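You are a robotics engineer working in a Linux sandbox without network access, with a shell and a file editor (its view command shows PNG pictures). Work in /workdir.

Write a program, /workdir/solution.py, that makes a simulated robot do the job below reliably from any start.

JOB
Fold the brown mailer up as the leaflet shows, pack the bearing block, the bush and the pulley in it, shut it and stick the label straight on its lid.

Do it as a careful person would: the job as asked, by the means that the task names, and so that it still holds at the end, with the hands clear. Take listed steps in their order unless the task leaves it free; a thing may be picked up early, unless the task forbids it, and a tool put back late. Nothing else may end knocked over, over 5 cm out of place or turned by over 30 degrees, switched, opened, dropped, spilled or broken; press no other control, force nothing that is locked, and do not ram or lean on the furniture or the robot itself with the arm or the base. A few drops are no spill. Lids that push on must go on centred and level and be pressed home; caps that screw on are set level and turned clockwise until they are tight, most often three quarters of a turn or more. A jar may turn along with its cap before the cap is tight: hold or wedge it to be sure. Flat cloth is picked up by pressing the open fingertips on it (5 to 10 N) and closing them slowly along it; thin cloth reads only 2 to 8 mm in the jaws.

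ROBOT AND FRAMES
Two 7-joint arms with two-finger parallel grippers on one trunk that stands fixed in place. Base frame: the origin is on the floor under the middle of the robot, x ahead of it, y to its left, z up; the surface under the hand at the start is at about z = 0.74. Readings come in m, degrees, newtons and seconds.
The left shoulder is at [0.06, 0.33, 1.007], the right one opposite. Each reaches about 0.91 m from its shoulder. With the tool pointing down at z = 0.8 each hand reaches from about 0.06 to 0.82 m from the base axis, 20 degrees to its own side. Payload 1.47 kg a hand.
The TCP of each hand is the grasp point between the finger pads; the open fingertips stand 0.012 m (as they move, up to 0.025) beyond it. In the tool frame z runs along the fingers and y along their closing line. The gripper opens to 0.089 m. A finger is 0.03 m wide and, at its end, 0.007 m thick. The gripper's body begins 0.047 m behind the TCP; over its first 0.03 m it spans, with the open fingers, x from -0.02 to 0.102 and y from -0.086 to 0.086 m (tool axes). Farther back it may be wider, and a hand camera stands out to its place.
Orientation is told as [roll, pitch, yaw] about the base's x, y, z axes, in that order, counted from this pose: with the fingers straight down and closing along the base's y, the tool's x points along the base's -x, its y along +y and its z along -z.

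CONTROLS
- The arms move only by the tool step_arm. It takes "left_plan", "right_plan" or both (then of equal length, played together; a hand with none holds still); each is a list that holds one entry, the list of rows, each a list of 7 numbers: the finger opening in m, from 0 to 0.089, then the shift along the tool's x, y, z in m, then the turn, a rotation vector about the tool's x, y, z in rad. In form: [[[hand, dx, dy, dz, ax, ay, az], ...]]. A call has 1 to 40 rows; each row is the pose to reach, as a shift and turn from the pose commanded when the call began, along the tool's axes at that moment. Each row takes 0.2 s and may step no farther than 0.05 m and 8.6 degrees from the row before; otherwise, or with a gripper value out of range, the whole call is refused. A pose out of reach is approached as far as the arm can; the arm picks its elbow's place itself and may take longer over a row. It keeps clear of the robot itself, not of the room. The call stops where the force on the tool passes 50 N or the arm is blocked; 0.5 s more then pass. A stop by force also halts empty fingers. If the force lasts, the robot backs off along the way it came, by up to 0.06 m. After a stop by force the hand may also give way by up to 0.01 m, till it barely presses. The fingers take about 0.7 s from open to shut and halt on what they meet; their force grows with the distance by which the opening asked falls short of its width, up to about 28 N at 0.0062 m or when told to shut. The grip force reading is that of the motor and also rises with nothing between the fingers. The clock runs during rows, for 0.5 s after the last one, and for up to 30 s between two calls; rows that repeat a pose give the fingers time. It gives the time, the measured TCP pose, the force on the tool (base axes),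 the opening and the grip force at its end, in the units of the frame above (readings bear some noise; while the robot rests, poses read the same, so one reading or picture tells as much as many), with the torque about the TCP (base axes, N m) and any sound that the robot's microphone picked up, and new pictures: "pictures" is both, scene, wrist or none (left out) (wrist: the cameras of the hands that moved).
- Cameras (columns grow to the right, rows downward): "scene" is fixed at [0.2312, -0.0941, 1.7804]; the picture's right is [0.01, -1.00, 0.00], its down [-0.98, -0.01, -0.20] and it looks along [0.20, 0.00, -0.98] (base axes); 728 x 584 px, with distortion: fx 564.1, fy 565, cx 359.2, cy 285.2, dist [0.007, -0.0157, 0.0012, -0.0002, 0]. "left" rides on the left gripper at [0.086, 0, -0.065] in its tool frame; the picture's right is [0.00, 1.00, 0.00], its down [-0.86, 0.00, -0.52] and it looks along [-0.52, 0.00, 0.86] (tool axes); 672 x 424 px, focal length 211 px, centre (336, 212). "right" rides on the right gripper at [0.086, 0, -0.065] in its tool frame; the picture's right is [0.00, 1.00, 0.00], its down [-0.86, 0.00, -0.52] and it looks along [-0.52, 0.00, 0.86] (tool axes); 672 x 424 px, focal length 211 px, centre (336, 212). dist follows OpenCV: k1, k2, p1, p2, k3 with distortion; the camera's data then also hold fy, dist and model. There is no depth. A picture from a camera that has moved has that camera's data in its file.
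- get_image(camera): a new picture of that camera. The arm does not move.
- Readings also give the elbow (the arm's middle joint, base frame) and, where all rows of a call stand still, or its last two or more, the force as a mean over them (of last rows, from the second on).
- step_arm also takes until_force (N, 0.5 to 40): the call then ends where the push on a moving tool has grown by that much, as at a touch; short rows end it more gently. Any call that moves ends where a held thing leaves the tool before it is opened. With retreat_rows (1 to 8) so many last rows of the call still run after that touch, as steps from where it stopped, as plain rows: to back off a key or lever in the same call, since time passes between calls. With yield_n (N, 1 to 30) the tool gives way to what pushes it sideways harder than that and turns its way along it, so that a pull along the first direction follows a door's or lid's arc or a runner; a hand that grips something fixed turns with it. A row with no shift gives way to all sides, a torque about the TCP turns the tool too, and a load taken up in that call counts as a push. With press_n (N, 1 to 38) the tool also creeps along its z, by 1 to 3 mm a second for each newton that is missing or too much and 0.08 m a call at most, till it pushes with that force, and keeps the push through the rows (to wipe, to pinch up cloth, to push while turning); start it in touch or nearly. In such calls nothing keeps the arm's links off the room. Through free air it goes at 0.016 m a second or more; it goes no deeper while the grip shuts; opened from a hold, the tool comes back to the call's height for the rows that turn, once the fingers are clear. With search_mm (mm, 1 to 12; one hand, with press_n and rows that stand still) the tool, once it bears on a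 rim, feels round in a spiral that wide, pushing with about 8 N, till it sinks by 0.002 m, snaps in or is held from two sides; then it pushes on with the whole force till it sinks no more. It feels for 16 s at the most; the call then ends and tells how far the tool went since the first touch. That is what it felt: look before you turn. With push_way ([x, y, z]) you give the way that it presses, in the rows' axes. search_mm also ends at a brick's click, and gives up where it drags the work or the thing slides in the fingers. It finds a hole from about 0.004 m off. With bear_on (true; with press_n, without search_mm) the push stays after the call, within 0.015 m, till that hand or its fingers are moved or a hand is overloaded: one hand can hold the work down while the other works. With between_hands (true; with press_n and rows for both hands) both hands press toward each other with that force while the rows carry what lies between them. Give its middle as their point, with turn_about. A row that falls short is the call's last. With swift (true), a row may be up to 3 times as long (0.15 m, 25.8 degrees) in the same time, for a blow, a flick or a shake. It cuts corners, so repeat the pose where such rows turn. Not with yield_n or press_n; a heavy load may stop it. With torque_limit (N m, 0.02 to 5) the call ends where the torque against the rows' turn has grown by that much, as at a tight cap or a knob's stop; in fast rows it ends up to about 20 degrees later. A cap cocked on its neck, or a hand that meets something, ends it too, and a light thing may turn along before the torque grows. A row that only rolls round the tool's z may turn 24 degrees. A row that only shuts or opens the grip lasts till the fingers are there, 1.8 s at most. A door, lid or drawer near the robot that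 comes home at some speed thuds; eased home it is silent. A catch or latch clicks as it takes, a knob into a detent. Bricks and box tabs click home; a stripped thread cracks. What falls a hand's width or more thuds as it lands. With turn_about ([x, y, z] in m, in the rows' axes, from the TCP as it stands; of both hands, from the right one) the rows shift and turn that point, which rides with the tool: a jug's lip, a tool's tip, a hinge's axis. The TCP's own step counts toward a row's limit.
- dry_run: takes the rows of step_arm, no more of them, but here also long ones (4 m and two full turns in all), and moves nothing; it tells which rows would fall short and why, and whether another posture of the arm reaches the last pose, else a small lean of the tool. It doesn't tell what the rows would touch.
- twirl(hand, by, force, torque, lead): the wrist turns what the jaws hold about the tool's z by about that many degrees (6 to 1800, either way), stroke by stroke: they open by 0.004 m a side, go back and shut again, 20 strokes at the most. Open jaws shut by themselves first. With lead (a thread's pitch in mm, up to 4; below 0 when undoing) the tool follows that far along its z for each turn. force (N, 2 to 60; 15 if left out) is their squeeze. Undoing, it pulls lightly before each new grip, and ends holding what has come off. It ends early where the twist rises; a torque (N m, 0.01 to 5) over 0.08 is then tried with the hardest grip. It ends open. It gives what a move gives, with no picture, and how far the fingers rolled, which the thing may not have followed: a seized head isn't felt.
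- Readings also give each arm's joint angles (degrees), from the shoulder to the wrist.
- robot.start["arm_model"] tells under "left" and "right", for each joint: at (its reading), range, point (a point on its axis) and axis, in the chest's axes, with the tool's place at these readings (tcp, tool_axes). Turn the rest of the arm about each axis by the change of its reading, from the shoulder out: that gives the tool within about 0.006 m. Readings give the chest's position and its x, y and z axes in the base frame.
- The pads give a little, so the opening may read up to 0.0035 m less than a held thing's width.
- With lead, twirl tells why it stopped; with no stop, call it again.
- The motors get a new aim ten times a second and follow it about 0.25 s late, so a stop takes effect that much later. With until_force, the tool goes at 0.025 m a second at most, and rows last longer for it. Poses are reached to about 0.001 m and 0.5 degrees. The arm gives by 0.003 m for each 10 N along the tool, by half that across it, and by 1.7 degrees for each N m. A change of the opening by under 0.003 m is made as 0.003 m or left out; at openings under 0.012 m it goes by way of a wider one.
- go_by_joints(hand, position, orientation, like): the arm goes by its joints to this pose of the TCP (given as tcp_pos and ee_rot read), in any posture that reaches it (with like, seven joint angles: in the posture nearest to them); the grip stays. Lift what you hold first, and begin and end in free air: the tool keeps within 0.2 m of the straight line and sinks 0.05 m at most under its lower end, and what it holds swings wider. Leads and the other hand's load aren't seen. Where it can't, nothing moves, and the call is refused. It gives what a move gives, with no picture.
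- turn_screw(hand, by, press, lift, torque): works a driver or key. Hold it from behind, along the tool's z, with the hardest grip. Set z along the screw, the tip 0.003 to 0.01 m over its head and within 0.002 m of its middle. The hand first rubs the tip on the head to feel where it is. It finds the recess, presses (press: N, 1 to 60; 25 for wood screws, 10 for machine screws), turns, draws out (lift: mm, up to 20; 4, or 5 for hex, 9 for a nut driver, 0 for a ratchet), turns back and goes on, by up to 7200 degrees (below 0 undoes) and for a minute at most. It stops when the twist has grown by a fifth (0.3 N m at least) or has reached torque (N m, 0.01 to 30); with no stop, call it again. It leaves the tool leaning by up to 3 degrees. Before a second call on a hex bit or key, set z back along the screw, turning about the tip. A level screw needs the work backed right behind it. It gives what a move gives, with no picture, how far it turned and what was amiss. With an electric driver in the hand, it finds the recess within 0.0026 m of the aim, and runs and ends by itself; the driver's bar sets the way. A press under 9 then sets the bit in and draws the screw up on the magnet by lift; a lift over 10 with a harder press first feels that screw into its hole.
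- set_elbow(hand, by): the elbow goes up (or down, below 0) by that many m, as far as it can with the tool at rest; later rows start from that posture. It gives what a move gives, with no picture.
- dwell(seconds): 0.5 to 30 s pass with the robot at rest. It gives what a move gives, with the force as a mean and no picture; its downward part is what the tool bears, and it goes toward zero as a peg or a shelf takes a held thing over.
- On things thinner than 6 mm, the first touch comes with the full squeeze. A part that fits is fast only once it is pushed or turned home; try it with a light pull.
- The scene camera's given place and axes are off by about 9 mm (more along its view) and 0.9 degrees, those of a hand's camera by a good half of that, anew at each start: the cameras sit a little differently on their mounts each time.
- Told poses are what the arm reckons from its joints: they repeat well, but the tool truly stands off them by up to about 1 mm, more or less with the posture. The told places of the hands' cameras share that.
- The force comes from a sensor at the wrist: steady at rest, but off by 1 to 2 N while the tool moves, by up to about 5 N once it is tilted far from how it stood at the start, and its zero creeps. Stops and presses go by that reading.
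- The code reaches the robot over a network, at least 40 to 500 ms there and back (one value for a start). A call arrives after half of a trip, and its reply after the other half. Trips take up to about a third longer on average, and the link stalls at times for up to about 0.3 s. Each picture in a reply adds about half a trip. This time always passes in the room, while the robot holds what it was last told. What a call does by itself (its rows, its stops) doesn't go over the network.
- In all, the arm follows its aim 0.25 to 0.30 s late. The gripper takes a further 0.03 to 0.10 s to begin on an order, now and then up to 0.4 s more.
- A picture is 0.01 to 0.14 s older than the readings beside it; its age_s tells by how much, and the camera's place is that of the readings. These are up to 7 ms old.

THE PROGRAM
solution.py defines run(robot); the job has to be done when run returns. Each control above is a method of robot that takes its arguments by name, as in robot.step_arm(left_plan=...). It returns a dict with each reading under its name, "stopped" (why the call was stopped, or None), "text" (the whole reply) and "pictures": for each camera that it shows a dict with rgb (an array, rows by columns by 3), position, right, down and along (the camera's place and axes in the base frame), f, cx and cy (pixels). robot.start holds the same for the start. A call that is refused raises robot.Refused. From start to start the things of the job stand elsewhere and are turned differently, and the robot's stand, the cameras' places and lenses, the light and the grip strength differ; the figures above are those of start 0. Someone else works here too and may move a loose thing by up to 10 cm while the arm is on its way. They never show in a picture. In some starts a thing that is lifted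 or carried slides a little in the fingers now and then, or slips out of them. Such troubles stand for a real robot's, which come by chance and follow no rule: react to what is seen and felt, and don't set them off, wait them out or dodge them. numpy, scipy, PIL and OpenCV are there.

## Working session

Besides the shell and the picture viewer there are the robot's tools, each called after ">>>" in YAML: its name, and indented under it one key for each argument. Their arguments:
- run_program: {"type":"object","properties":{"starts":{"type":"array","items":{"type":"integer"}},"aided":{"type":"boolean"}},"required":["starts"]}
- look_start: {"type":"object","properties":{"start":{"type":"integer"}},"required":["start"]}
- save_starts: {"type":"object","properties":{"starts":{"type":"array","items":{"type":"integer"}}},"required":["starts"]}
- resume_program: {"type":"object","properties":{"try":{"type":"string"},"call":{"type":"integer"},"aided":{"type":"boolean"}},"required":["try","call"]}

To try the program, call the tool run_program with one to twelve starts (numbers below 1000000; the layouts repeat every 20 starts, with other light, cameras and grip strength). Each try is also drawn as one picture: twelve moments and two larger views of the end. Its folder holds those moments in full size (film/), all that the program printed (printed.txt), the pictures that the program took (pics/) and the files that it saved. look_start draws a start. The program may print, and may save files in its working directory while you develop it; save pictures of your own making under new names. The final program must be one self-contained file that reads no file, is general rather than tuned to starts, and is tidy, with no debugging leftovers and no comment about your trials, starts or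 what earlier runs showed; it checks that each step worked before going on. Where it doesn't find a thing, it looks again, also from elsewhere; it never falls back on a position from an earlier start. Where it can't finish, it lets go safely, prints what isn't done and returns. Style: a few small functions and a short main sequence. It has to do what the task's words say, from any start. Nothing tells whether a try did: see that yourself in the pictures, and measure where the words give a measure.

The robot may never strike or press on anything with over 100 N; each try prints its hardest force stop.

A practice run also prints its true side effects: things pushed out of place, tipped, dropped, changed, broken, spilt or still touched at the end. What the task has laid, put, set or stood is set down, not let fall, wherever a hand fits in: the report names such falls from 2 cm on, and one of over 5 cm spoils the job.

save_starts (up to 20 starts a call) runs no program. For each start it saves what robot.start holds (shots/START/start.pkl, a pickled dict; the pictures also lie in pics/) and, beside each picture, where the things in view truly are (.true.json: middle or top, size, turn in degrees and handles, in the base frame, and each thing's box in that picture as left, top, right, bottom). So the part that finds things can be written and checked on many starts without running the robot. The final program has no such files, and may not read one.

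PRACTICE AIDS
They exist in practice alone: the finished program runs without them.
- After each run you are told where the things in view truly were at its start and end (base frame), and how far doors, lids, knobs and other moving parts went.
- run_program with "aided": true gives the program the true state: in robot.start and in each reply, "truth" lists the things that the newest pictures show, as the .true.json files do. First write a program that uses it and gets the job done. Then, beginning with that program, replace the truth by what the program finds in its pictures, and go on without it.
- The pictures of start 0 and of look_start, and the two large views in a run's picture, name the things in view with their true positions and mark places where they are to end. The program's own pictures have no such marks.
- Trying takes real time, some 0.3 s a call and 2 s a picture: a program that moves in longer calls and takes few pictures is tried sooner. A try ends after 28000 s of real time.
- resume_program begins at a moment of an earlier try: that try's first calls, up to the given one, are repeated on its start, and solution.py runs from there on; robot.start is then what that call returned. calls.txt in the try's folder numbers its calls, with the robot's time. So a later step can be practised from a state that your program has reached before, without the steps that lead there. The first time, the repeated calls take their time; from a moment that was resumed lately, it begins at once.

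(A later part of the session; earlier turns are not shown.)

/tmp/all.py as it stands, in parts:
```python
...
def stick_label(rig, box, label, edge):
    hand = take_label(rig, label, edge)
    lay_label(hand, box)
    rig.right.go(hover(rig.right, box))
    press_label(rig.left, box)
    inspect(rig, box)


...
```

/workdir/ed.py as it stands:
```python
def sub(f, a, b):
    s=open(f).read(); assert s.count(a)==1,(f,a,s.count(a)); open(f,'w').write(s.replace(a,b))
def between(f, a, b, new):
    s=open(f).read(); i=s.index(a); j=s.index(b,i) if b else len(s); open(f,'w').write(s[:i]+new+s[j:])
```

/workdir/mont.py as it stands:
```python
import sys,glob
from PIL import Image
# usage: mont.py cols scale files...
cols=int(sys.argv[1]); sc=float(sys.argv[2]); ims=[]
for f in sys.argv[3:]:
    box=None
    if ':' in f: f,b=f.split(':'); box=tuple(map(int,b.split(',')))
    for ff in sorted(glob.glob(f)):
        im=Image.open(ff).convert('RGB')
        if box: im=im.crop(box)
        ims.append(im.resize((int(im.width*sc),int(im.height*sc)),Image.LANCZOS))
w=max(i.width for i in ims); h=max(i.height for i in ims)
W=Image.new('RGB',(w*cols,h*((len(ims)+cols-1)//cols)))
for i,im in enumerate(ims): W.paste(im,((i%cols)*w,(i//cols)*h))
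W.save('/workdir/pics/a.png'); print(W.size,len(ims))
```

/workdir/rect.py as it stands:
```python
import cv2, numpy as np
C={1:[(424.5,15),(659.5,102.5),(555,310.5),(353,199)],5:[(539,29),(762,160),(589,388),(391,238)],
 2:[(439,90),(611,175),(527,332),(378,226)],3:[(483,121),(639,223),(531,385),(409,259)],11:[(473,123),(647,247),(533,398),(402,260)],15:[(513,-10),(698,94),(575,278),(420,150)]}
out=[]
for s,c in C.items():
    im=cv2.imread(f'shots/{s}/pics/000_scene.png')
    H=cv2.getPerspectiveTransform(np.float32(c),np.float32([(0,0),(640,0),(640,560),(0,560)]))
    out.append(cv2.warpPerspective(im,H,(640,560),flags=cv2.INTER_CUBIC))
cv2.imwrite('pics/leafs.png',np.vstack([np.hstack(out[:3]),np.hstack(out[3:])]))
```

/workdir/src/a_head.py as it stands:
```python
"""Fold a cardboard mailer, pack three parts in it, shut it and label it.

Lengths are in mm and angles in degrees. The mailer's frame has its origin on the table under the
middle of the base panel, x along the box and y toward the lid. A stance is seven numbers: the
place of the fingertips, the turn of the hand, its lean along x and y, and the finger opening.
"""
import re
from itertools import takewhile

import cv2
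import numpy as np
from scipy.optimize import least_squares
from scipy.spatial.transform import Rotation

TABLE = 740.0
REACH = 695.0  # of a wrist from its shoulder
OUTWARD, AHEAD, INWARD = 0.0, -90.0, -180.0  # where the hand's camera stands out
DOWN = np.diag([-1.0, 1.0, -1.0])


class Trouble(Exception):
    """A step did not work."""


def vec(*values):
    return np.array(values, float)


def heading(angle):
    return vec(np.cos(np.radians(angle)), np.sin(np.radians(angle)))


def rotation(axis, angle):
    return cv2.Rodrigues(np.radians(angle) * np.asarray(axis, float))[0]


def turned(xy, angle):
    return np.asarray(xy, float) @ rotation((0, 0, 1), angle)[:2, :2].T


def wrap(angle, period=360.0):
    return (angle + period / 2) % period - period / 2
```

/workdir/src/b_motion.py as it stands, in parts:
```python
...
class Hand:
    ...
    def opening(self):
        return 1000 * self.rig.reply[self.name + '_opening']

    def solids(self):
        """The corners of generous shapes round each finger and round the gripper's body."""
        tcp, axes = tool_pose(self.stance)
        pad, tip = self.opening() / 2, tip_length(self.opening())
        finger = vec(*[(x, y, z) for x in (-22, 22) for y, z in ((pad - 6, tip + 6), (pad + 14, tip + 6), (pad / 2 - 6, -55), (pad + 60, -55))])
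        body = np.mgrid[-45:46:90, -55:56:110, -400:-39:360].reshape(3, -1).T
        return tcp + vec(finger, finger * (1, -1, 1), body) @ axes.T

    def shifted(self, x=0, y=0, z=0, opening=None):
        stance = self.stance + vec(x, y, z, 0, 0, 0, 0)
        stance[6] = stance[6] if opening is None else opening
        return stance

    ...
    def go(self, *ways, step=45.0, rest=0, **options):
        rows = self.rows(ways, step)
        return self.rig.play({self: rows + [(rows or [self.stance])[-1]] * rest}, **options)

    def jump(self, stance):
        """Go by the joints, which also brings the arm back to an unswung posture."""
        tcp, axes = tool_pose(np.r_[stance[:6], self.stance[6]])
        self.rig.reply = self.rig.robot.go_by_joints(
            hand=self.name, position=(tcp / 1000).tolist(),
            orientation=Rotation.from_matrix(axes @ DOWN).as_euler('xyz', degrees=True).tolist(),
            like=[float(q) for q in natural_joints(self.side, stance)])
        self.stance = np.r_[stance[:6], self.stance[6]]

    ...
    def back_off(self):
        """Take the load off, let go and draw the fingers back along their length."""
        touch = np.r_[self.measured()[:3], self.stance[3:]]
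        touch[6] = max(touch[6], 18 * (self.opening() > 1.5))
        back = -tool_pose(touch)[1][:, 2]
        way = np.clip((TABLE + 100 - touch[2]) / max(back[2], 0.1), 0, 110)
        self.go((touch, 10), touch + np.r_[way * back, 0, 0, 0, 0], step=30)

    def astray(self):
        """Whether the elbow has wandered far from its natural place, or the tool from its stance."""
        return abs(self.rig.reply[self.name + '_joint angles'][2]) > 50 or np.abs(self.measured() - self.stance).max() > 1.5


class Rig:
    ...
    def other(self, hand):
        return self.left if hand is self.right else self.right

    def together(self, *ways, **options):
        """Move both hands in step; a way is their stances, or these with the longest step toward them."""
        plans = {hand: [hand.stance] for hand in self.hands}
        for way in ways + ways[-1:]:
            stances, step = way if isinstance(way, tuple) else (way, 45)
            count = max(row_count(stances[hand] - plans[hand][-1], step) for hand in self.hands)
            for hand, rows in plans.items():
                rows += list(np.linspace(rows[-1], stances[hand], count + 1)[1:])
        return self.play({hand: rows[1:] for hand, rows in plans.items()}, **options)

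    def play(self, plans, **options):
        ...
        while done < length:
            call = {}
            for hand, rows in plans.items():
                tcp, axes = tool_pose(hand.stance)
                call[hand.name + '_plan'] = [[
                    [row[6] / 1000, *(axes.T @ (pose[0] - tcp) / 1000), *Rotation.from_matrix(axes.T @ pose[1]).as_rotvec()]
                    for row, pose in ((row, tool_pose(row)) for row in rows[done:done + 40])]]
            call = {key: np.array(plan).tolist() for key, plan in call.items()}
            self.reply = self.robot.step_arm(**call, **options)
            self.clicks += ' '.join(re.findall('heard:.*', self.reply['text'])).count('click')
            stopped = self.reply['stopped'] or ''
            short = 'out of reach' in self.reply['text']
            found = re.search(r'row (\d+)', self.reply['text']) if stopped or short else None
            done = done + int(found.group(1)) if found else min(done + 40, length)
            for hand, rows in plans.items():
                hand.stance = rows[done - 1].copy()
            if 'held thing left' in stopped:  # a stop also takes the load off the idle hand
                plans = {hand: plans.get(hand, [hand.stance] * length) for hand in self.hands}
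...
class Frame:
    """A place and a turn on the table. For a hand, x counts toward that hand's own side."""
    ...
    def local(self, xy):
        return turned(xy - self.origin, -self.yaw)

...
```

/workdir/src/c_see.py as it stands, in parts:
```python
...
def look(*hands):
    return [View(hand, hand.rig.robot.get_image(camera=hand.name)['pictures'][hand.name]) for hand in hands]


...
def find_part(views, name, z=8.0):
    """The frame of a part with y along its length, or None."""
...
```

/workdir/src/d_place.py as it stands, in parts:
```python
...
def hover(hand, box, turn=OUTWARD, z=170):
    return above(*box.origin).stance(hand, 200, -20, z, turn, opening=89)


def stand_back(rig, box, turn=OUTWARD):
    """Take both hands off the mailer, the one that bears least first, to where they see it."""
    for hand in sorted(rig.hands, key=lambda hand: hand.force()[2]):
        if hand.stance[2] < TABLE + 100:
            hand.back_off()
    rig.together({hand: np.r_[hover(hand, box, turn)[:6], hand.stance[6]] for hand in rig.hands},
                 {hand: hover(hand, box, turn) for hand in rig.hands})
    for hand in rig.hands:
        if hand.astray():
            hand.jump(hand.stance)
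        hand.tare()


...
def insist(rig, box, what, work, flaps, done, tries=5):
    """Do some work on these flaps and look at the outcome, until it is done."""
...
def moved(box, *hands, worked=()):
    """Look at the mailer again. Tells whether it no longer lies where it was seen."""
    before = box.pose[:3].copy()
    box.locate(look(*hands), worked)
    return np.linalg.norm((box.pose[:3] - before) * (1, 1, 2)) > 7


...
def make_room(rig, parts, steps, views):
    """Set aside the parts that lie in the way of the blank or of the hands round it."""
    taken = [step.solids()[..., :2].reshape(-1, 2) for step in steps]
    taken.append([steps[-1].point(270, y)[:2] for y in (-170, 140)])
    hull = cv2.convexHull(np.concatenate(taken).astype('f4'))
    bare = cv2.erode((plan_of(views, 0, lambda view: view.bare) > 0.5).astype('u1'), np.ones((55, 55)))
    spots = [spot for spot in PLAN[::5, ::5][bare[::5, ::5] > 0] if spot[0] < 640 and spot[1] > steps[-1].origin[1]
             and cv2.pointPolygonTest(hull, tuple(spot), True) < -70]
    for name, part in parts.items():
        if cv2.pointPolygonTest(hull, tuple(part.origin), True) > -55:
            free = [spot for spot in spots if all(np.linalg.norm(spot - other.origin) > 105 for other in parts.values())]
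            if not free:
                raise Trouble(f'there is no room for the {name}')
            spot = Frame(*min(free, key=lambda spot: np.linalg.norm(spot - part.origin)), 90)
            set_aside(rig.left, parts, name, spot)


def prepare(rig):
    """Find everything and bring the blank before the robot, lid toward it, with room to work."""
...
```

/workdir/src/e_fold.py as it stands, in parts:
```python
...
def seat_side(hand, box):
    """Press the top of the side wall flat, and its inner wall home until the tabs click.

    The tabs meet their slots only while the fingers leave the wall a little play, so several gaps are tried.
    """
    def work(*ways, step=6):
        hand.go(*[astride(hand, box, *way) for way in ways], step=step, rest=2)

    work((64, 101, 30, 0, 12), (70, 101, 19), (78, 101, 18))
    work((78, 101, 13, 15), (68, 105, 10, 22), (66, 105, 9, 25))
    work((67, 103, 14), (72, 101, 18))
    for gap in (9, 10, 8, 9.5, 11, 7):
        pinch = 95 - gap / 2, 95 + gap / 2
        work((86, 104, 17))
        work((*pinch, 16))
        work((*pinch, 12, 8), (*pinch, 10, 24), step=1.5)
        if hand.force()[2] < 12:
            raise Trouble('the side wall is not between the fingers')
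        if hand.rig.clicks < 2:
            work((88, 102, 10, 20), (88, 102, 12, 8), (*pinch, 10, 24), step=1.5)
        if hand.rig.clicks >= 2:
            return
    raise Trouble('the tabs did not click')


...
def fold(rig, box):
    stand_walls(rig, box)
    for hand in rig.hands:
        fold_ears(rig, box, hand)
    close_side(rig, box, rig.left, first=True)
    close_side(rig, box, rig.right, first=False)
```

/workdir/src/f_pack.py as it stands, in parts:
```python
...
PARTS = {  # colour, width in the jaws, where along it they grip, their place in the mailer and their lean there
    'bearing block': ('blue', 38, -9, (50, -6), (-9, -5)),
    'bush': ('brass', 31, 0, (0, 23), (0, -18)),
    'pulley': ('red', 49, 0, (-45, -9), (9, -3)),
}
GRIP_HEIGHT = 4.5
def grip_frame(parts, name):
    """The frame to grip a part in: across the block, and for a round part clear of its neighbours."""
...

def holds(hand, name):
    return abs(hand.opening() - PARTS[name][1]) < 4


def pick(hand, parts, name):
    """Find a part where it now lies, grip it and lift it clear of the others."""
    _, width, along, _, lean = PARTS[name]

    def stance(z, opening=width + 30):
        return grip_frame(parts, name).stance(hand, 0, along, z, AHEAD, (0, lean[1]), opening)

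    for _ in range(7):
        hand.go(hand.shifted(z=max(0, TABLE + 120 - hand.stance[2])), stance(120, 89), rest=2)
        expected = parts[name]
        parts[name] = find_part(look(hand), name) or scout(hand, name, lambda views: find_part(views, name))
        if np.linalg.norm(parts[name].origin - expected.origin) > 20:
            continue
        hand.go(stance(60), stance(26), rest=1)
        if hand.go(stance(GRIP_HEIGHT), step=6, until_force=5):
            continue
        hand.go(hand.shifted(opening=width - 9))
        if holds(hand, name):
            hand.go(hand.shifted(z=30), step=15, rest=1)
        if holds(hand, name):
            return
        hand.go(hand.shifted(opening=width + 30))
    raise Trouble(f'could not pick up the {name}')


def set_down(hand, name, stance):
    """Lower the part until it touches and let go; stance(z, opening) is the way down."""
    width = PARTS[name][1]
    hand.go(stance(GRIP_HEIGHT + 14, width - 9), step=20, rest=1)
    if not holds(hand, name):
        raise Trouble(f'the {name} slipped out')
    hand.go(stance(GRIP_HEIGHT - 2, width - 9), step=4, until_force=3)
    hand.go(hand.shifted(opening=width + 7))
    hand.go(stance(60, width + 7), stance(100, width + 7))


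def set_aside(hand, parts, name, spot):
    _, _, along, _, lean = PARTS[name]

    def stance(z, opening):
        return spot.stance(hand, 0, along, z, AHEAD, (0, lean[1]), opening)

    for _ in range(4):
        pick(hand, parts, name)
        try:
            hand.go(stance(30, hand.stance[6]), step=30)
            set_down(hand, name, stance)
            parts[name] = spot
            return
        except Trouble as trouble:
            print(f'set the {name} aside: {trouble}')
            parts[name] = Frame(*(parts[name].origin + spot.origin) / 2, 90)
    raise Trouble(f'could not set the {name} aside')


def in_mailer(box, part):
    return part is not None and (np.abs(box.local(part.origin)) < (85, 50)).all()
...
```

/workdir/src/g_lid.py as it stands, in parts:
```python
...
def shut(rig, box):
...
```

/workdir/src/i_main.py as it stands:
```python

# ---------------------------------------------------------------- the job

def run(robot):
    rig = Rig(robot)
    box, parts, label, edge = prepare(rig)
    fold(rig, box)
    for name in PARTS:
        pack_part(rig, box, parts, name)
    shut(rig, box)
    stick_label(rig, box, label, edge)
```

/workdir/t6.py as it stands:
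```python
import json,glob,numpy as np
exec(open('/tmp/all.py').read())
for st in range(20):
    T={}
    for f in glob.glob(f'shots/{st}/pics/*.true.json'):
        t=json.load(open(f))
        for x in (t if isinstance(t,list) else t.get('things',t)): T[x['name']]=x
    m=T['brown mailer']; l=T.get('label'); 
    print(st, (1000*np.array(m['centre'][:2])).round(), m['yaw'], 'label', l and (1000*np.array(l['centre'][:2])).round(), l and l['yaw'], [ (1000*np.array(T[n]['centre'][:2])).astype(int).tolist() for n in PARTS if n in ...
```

```bash
cd /workdir && grep -A60 "shut the lid" runs/079_start1/log.txt | cut -c1-180 | head -50; cat runs/079_start1/printed.txt | tail -5; ls runs/079_start1/pics | tail -12
```

```text
===== shut the lid 312
313 t=757 hold_top<close r tip [105.7   0.3] 67.3 err [-0.   0.3 -1. ] F [ 0.5 -0.2] -0.3 op 24.1 q3 -28 q7 -40 
314 t=759 hold_top<close r tip [106.1   0.3] 56.0 err [-3.2 -5.  10.3] F [-0.7 -1.1] 17.5 op 26.2 q3 -28 q7 -45 
315 t=759 LOOK confirm<hold_top [0.72]  at [462.  -11.   84.3] tilt 0 err [ 0.5  1.9 -0.6] t=60/-99 wR=89/92 wL=91/93
316 t=763 close_lid<close l tip [ 0.4 22.1] 155.9 err [ 0.4  0.5 -0.3] F [0.2 0.1] 0.3 op 88.9 q3 7 q7 146 
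317 t=767 close_lid<close l tip [  0.3 -45.5] 131.0 err [ 0.3 -0.   0.9] F [0.3 1.1] 2.9 op 88.9 q3 5 q7 142 
318 t=770 close_lid<close l tip [  0.6 -22.2] 112.3 err [ 0.6 -2.   3.1] F [-0.5 -3.1] 3.7 op 35.3 q3 11 q7 119 
319 t=772 close_lid<close l tip [  0.8 -32.5] 87.6 err [ 0.8 -1.2  1.9] F [-0.  -2.5] 3.2 op 36.0 q3 11 q7 118 
320 t=775 close_lid<close l tip [  0.2 -42.2] 87.1 err [0.2 0.3 0.8] F [ 0.2 -0.1] 2.7 op 45.1 q3 0 q7 144 
321 t=777 close_lid<close l tip [  0.1 -43.3] 71.8 err [0.1 0.4 0.1] F [-0.1 -0.5] 2.2 op 45.1 q3 -1 q7 146 
322 t=779 close_lid<close l tip [  0.2 -43. ] 133.5 err [ 0.2  0.7 -0.2] F [ 0.2 -0.1] 0.2 op 45.1 q3 2 q7 140 
323 t=781 back_off<stand_back r tip [143.6  -2.6] 99.1 err [ 0.6  0.1 -0.9] F [ 0.  -0.5] -0.3 op 24.1 q3 -31 q7 -34 
324 t=785 stand_back<inspect l tip [200.1   2.2] 169.6 err [-0.9 -0.1 -0.4] F [ 0.1 -0.2] -0.2 op 88.9 q3 -6 q7 109 
324 t=785 stand_back<inspect r tip [197.4 -41.7] 169.3 err [ 0.8  0.3 -0.7] F [-0.  -0.1] 0.1 op 88.9 q3 -14 q7 107 
326 t=785 LOOK inspect<shut [0.77, 0.85]  at [462.  -11.   84.3] tilt 0 err [ 0.2 -0.3 -0.2] l=86/-99 t=90/-99 rL=90/86 iwL=90/93 wR=88/92 wL=91/93
327 t=791 take_label<stick_label r tip [ 405.8 -111.3] 188.7 err [ 1.5  0.2 -1.3] F [ 0.2 -0.1] -0.5 op 88.9 q3 -28 q7 -26 
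328 LABEL edge 272 true [ 542. -422.  815.] [0.53] err [-0.   0.7 -0.7]
329 t=796 take_label<stick_label r tip [ 433.1 -103.1] 74.2 err [ 0.4  0.9 -0.8] F [ 0.1 -0.3] -0.8 op 30.1 q3 -23 q7 -65 
330 t=799 take_label<stick_label r tip [ 432.6 -103.2] 81.5 err [-0.1  0.7 -0.5] F [ 0.4 -0.4] -0.8 op 6.6 q3 -23 q7 -65 
331 t=800 take_label<stick_label r tip [ 432.5 -103. ] 82.3 err [-0.2  0.9  0.3] F [-0.8  0.7] 1.4 op 0.3 q3 -23 q7 -65 
332 t=804 take_label<stick_label r tip [435.5 -96.3] 169.8 err [ 0.4  0.5 -0.2] F [-0.  -0.2] -0.8 op 0.3 q3 -24 q7 -60 
333 t=807 lay_label<stick_label l tip [150.  -20.5] 169.7 err [-0.  -0.5 -0.3] F [-0.1  0.1] 0.3 op 88.9 q3 -2 q7 18 
334 t=813 lay_label<stick_label r tip [-24.6  27.8] 171.1 err [-0.1  0.3 -0.1] F [ 0.2 -0.4] -0.7 op 0.3 q3 3 q7 -34 
335 t=815 lay_label<stick_label r tip [-23.9  27.1] 121.2 err [ 0.6 -0.4 -0. ] F [ 0.2 -0.4] -0.9 op 0.3 q3 3 q7 -45 
337 t=819 lay_label<stick_label r tip [ 1.5 27.7] 85.9 err [ 0.3  0.2 -0.6] F [ 0.4 -0.2] -0.7 op 0.3 q3 1 q7 -52 
338 t=822 lay_label<stick_label l tip [52.  0.] 77.9 err [ 0.5  0.  -0.9] F [-0.   0.1] 0.4 op 0.0 q3 4 q7 16 
339 t=824 lay_label<stick_label l tip [50.6 -0.2] 65.2 err [0. 0. 0.] F [0.1 0.1] 1.4 op 0.0 q3 4 q7 16 
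340 t=825 lay_label<stick_label l tip [50.7 -0.5] 65.0 err [ 0.1 -0.2  1.8] F [-0.7  1.7] 3.8 op 0.0 q3 4 q7 16 
341 t=827 lay_label<stick_label r tip [ 4.  28.2] 74.3 err [ 0.1  0.7 -0.6] F [2.3 0.4] -0.3 op 0.3 q3 1 q7 -54 
342 t=828 lay_label<stick_label r tip [ 3.3 27.7] 76.0 err [-0.4  0.2 -0.1] F [-0.  -0.2] -0.5 op 10.1 q3 1 q7 -54 
343 t=831 lay_label<stick_label r tip [43.6 27.5] 83.8 err [-0.1  0.  -0.3] F [ 0.2 -0.3] -0.8 op 10.1 q3 -2 q7 -54 
344 t=836 lay_label<stick_label r tip [197.5 -40.3] 169.2 err [ 0.6  0.3 -0.8] F [0.  0.3] -0.1 op 88.9 q3 10 q7 105 
345 t=837 back_off<lay_label l tip [58.2 -0.6] 99.8 err [ 0.8 -0.1 -0.2] F [-0.1  0.1] 0.0 op 0.0 q3 4 q7 16 
346 t=838 stick_label<run r tip [196.7 -40.8] 169.4 err [-0.2 -0.2 -0.6] F [-0.2  0.2] -0.4 op 88.9 q3 10 q7 105 
347 t=840 press_label<stick_label l tip [ 52.3 -15.8] 77.7 err [0.8 0.2 0.2] F [-0.1  0.1] 0.1 op 0.0 q3 2 q7 29 
348 t=842 press_label<stick_label l tip [ 52.1 -16.2] 63.9 err [0. 0. 0.] F [0.2 0.1] 0.5 op 0.0 q3 2 q7 29 
349 t=843 press_label<stick_label l tip [ 51.5 -15. ] 76.4 err [ 0.   1.  -1.1] F [0.1 0.3] 0.3 op 0.0 q3 2 q7 30 
350 t=844 press_label<stick_label l tip [51.8 15.9] 77.5 err [ 0.3 -0.1 -0. ] F [-0.1 -0.2] 0.3 op 0.0 q3 2 q7 31 
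351 t=847 press_label<stick_label l tip [51.2 16.5] 65.3 err [0. 0. 0.] F [-0.1  0.1] 0.7 op 0.0 q3 2 q7 31 
352 t=848 press_label<stick_label l tip [51.6 15.9] 78.0 err [ 0.1 -0.1  0.5] F [-0.1 -0.4] 0.5 op 0.0 q3 2 q7 31 
353 t=849 press_label<stick_label l tip [ 34.7 -16.4] 76.7 err [ 0.2 -0.4 -0.8] F [0.1 0.3] 0.1 op 0.0 q3 2 q7 31 
354 t=851 press_label<stick_label l tip [ 34.6 -16.5] 63.9 err [0. 0. 0.] F [0.2 0.2] 1.0 op 0.0 q3 2 q7 31 
355 t=852 press_label<stick_label l tip [ 34.6 -15.1] 76.6 err [ 0.1  0.9 -0.9] F [-0.   0.4] 0.2 op 0.0 q3 2 q7 31 
356 t=854 press_label<stick_label l tip [34.7 16.4] 77.0 err [ 0.2  0.4 -0.5] F [-0.2  0.1] -0.1 op 0.0 q3 3 q7 33 
357 t=856 press_label<stick_label l tip [34.7 16.1] 65.6 err [0. 0. 0.] F [0.3 0.2] 0.8 op 0.0 q3 3 q7 33 
358 t=857 press_label<stick_label l tip [34.5 16. ] 76.7 err [ 0.  -0.  -0.8] F [-0.   0.2] 0.0 op 0.0 q3 3 q7 33 
359 t=858 press_label<stick_label l tip [ 19.1 -15.4] 76.8 err [ 0.6  0.6 -0.7] F [-0.   0.3] 0.1 op 0.0 q3 3 q7 33 
360 t=861 press_label<stick_label l tip [ 18.2 -15.9] 63.8 err [0. 0. 0.] F [-0.1 -0. ] 1.0 op 0.0 q3 3 q7 33 
361 t=862 press_label<stick_label l tip [ 19.2 -15.3] 77.3 err [ 0.7  0.7 -0.2] F [-0.   0.1] 0.3 op 0.0 q3 3 q7 32 
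362 t=863 press_label<stick_label l tip [18.9 16.3] 77.8 err [0.4 0.3 0.3] F [-0.3 -0.2] 0.4 op 0.0 q3 4 q7 34 
survey err [-1.  -0.2] -0.5 [0.92, 0.91, 0.78, 0.84, 0.88, 0.81] [-3.4 -2.2  3.8 -0.6 -0.3  0.2] [-5.1 -1.2 -7.  -0.1 -0.5  0.6]
stand the front wall: the fingertips found no hold
steps intplac@8 frowall@64 bacwall@112 earin@124 earin@139 sidwall@154 sidwall@192 beabloc@224 thebush@243 thepull@262 thetuck@281 thewing@291 thewing@301 thelid@312 end@380
label [19.2 -1.1] yaw -2 [0.802, 0.806]
375_left.json
375_left.png
376_right.json
376_right.png
378_right.json
378_right.png
386_left.json
386_left.png
431_left.json
431_left.png
432_right.json
432_right.png
```

View /workdir/runs/079_start1/film.png

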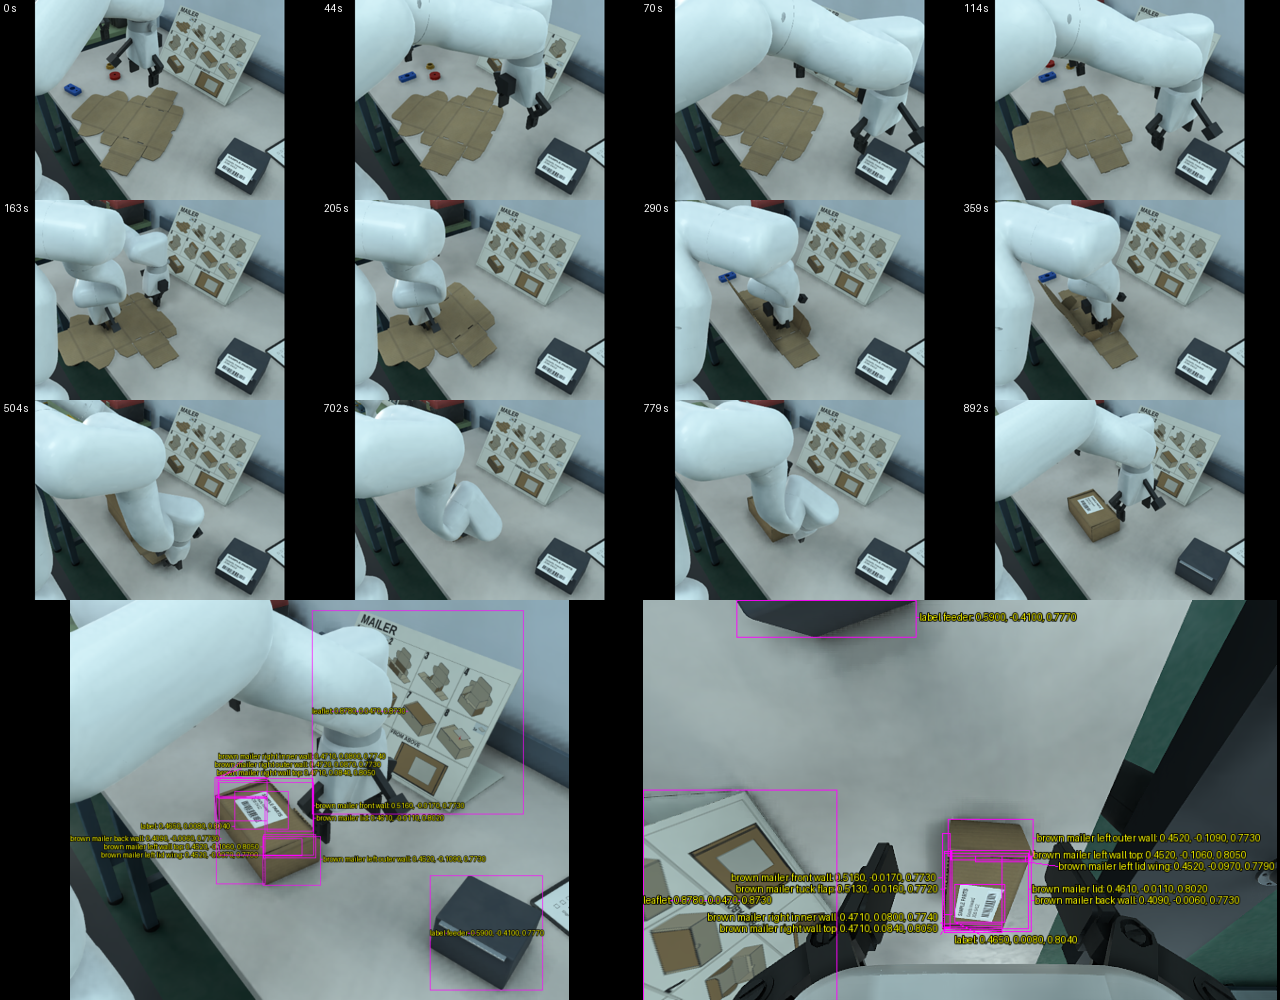

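```bash
cd /workdir && ls pics | head -40; python3 rect.py; python3 mont.py 1 0.85 pics/leafs.png; python3 -c "
import json
for t in json.load(open('shots/1/pics/000_scene.true.json')) if isinstance(json.load(open('shots/1/pics/000_scene.true.json')),list) else json.load(open('shots/1/pics/000_scene.true.json')).items():
    s=str(t)
    if 'label' in s or 'lid' in s[:40]: print(s[:420])
"
```

```text
a.png
all0.png
all1.png
b.png
leaf1.png
leaf5.png
leafs.png
(1632, 952) 1
('things', [{'name': 'brown mailer', 'centre': [0.484, -0.053, 0.741], 'size': [0.196, 0.108, 0.003], 'yaw': 29.0, 'tilt': 0, 'foot_top_z': [0.74, 0.743], 'box': [244, 305, 388, 429]}, {'name': 'bearing block', 'centre': [0.358, 0.299, 0.748], 'size': [0.074, 0.038, 0.016], 'yaw': 106.0, 'tilt': 0, 'foot_top_z': [0.74, 0.756], 'box': [84, 244, 137, 281]}, {'name': 'brown mailer inside', 'top': [0.482, -0.05, 0.743], 
```

View /workdir/pics/a.png

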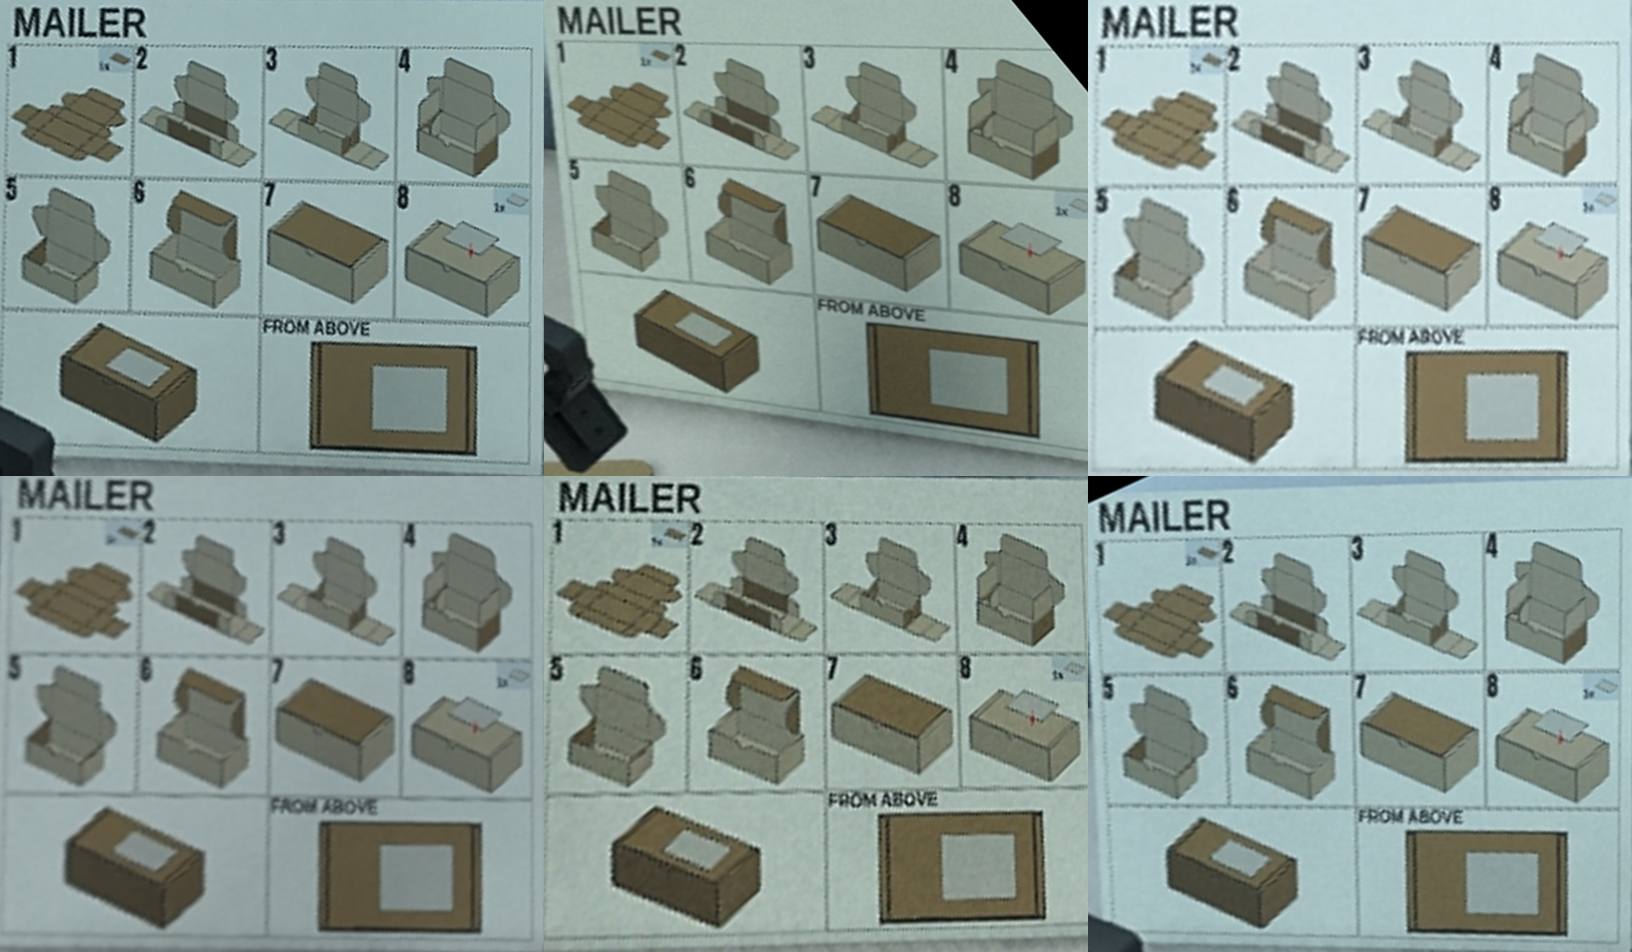

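```bash
cd /workdir && python3 - <<'E'
from ed import *
sub('src/e_fold.py', """        if hand.rig.clicks >= 2:
            return
""", """        if hand.rig.clicks >= 2:
            return work((88, 102, 9, 24))
""")
sub('src/b_motion.py', "            self.reply = self.robot.step_arm(**call, **options)\n", "            self.order(self.robot.step_arm, **call, **options)\n")
sub('src/b_motion.py', """        self.rig.reply = self.rig.robot.go_by_joints(
            hand=self.name,""", """        self.rig.order(
            self.rig.robot.go_by_joints, hand=self.name,""")
sub('src/b_motion.py', """    def together(self""", """    def order(self, control, **arguments):
        try:
            self.reply = control(**arguments)
        except self.robot.Refused as refusal:
            raise Trouble(f'a move was refused: {refusal}')

    def together(self""")
sub('src/b_motion.py', """    def solids(self):
        \"\"\"The corners of generous""", """    def holds(self):
        return self.opening() > self.stance[6] + 3

    def solids(self):
        \"\"\"The corners of generous""")
sub('src/d_place.py', """        if hand.astray():
            hand.jump(hand.stance)
""", """        if hand.astray():
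            with suppress(Trouble):
                hand.jump(hand.stance)
""")
sub('src/a_head.py', "import re\n", "import re\nfrom contextlib import suppress\n")
sub('src/d_place.py', """            free = [spot for spot in spots if all(np.linalg.norm(spot - other.origin) > 105 for other in parts.values())]
            if not free:
                raise Trouble(f'there is no room for the {name}')
            spot = Frame(*min(free, key=lambda spot: np.linalg.norm(spot - part.origin)), 90)
            set_aside(rig.left, parts, name, spot)
""", """            def cost(spot):
                nearest = min(np.linalg.norm(spot - other.origin) for other in parts.values() if other is not part)
                return np.linalg.norm(spot - part.origin) + 20 * max(105 - nearest, 0)

            if spots:
                set_aside(rig.left, parts, name, Frame(*min(spots, key=cost), 90))
""")
between('src/f_pack.py', "def holds(", "def pick(", "")
between('src/f_pack.py', "        hand.go(hand.shifted(opening=width - 9))\n", None, '''        hand.go(hand.shifted(opening=width - 9))
        if hand.holds():
            hand.go(hand.shifted(z=30), step=15, rest=1)
        if hand.holds():
            return
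        hand.go(hand.shifted(opening=width + 30))
    raise Trouble(f'could not pick up the {name}')


def set_down(hand, stance):
    """Lower what the hand holds until it touches, and let go; stance(z, opening) is the way down."""
    hand.go(stance(GRIP_HEIGHT + 14, hand.stance[6]), step=20, rest=1)
    if not hand.holds():
        raise Trouble('it slipped out')
    hand.go(stance(GRIP_HEIGHT - 2, hand.stance[6]), step=4, until_force=3)
    hand.go(hand.shifted(opening=hand.opening() + 7))
    hand.go(stance(60, hand.stance[6]), stance(100, hand.stance[6]))


def set_on_table(hand, name, spot, height):
    """Carry a part at this height to a spot on the table and set it down."""
    _, _, along, _, lean = PARTS[name]

    def stance(z, opening):
        return spot.stance(hand, 0, along, z, AHEAD, (0, lean[1]), opening)

    hand.go(hand.shifted(z=max(0, TABLE + height - hand.stance[2])), stance(height, hand.stance[6]), step=30)
    set_down(hand, stance)


def set_aside(hand, parts, name, spot):
    for _ in range(4):
        pick(hand, parts, name)
        try:
            set_on_table(hand, name, spot, 30)
            parts[name] = spot
            return
        except Trouble as trouble:
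            print(f'set the {name} aside: {trouble}')
            if hand.holds():
                return set_on_table(hand, name, grip_frame(parts, name), 30)
            parts[name] = Frame(*(parts[name].origin + spot.origin) / 2, 90)
    raise Trouble(f'could not set the {name} aside')


def packed(rig, box, parts, name):
    """Look into the mailer for a part."""
    rig.left.go(box.stance(rig.left, 60, -30, 170, OUTWARD, opening=89), rest=2)
    part = find_part(look(*rig.hands), name, 14)
    parts[name] = part or parts[name]
    return part is not None and (np.abs(box.local(part.origin)) < (85, 50)).all()


def pack_part(rig, box, parts, name):
    hand = rig.left
    _, width, _, (x, y), lean = PARTS[name]

    def stance(z, opening):
        return box.stance(hand, x + lean[0] * z / 114, y - max(z - 75, 0), z + 3, AHEAD, lean, opening)

    def work():
        hand.go(hover(hand, box, AHEAD, 140))
        pick(hand, parts, name)
        try:
            hand.go(*[box.stance(hand, 175, y - 25, z, AHEAD, (0, lean[1]), width - 9) for z in (35, 85)], step=30)
            for _ in range(3):
                hand.go(stance(80, width - 9), step=30, rest=1)
                if not moved(box, rig.right):
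                    break
            set_down(hand, stance)
        finally:
            if hand.holds():
                set_on_table(hand, name, grip_frame(parts, name), 85)

    insist(rig, box, f'pack the {name}', work, [], lambda: packed(rig, box, parts, name), tries=7)


def pack(rig, box, parts):
    for name in PARTS:
        pack_part(rig, box, parts, name)
    for name in PARTS:
        if not packed(rig, box, parts, name):
            pack_part(rig, box, parts, name)
''')
open('src/i_main.py','w').write('''

# ---------------------------------------------------------------- the job

def let_go(rig):
    """Take both hands off whatever they touch and lift them clear."""
    for hand in rig.hands:
        with suppress(Trouble):
            hand.back_off()
            hand.go(hand.shifted(z=max(0, TABLE + 200 - hand.stance[2])))


def run(robot):
    rig = Rig(robot)
    undone = ['fold the mailer', 'pack the parts', 'shut the lid', 'stick the label on']
    try:
        box, parts, label, edge = prepare(rig)
        fold(rig, box)
        undone.pop(0)
        pack(rig, box, parts)
        undone.pop(0)
        shut(rig, box)
        undone.pop(0)
        stick_label(rig, box, label, edge)
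        print('The mailer is folded, packed, shut and labelled.')
    except Trouble as trouble:
        let_go(rig)
        print(f'Gave up: {trouble}. Not done: {", ".join(undone)}.')
''')
E
./mk2.sh; python3 t6.py 2>/dev/null | head -24
```

```text
ok
13:56:12
0 [572. -72.] 42.0 label [ 547. -437.] -103.0 [[329, 185], [418, 240], [518, 296]]
1 [484. -53.] 29.0 label [ 542. -422.] -76.0 [[358, 299], [582, 371], [556, 282]]
2 [572.   9.] 157.0 label [ 603. -288.] -111.0 [[687, 416], [480, 245], [708, 242]]
3 [386. -68.] -94.0 label [ 448. -363.] -109.0 [[295, 192], [443, 233], [587, 106]]
4 [404. 135.] -104.0 label [ 559. -231.] -73.0 [[618, 259], [514, 471], [353, 366]]
5 [485. -12.] -73.0 label [ 573. -361.] -52.0 [[387, 309], [554, 287], [643, 234]]
6 [453.  35.] -140.0 label [ 443. -448.] -106.0 [[381, 260], [471, 285], [623, 231]]
7 [413. 143.] -58.0 label [ 407. -296.] -68.0 [[470, 550], [340, 579], [451, 467]]
8 [ 448. -140.] -103.0 label [ 522. -477.] -80.0 [[615, 338], [685, 202], [569, 95]]
9 [481. -18.] 7.0 label [ 310. -226.] -118.0 [[335, 265], [349, 419], [576, 288]]
10 [510. -21.] -50.0 label [ 432. -435.] -96.0 [[502, 297], [575, 398], [629, 259]]
11 [422.   1.] -145.0 label [ 469. -401.] -66.0 [[544, 201], [281, 262], [616, 336]]
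12 [482. -31.] -120.0 label [ 448. -394.] -55.0 [[622, 339], [578, 216], [433, 304]]
13 [539.   3.] 87.0 label [ 331. -193.] -116.0 [[393, 309], [334, 391], [440, 409]]
14 [552.  94.] -175.0 label [ 389. -309.] -108.0 [[454, 525], [461, 366], [339, 305]]
15 [573. 140.] -176.0 label [ 417. -259.] -124.0 [[442, 297], [389, 485], [536, 415]]
16 [513.  27.] 136.0 label [ 416. -360.] -90.0 [[321, 324], [435, 433], [582, 345]]
17 [473.  22.] -86.0 label [ 515. -321.] -123.0 [[496, 302], [608, 188], [346, 290]]
18 [490. -35.] -7.0 label [ 507. -349.] -120.0 [[387, 312], [370, 204], [563, 298]]
19 [647. -42.] 120.0 label [ 595. -381.] -84.0 [[566, 269], [539, 378], [692, 225]]
```

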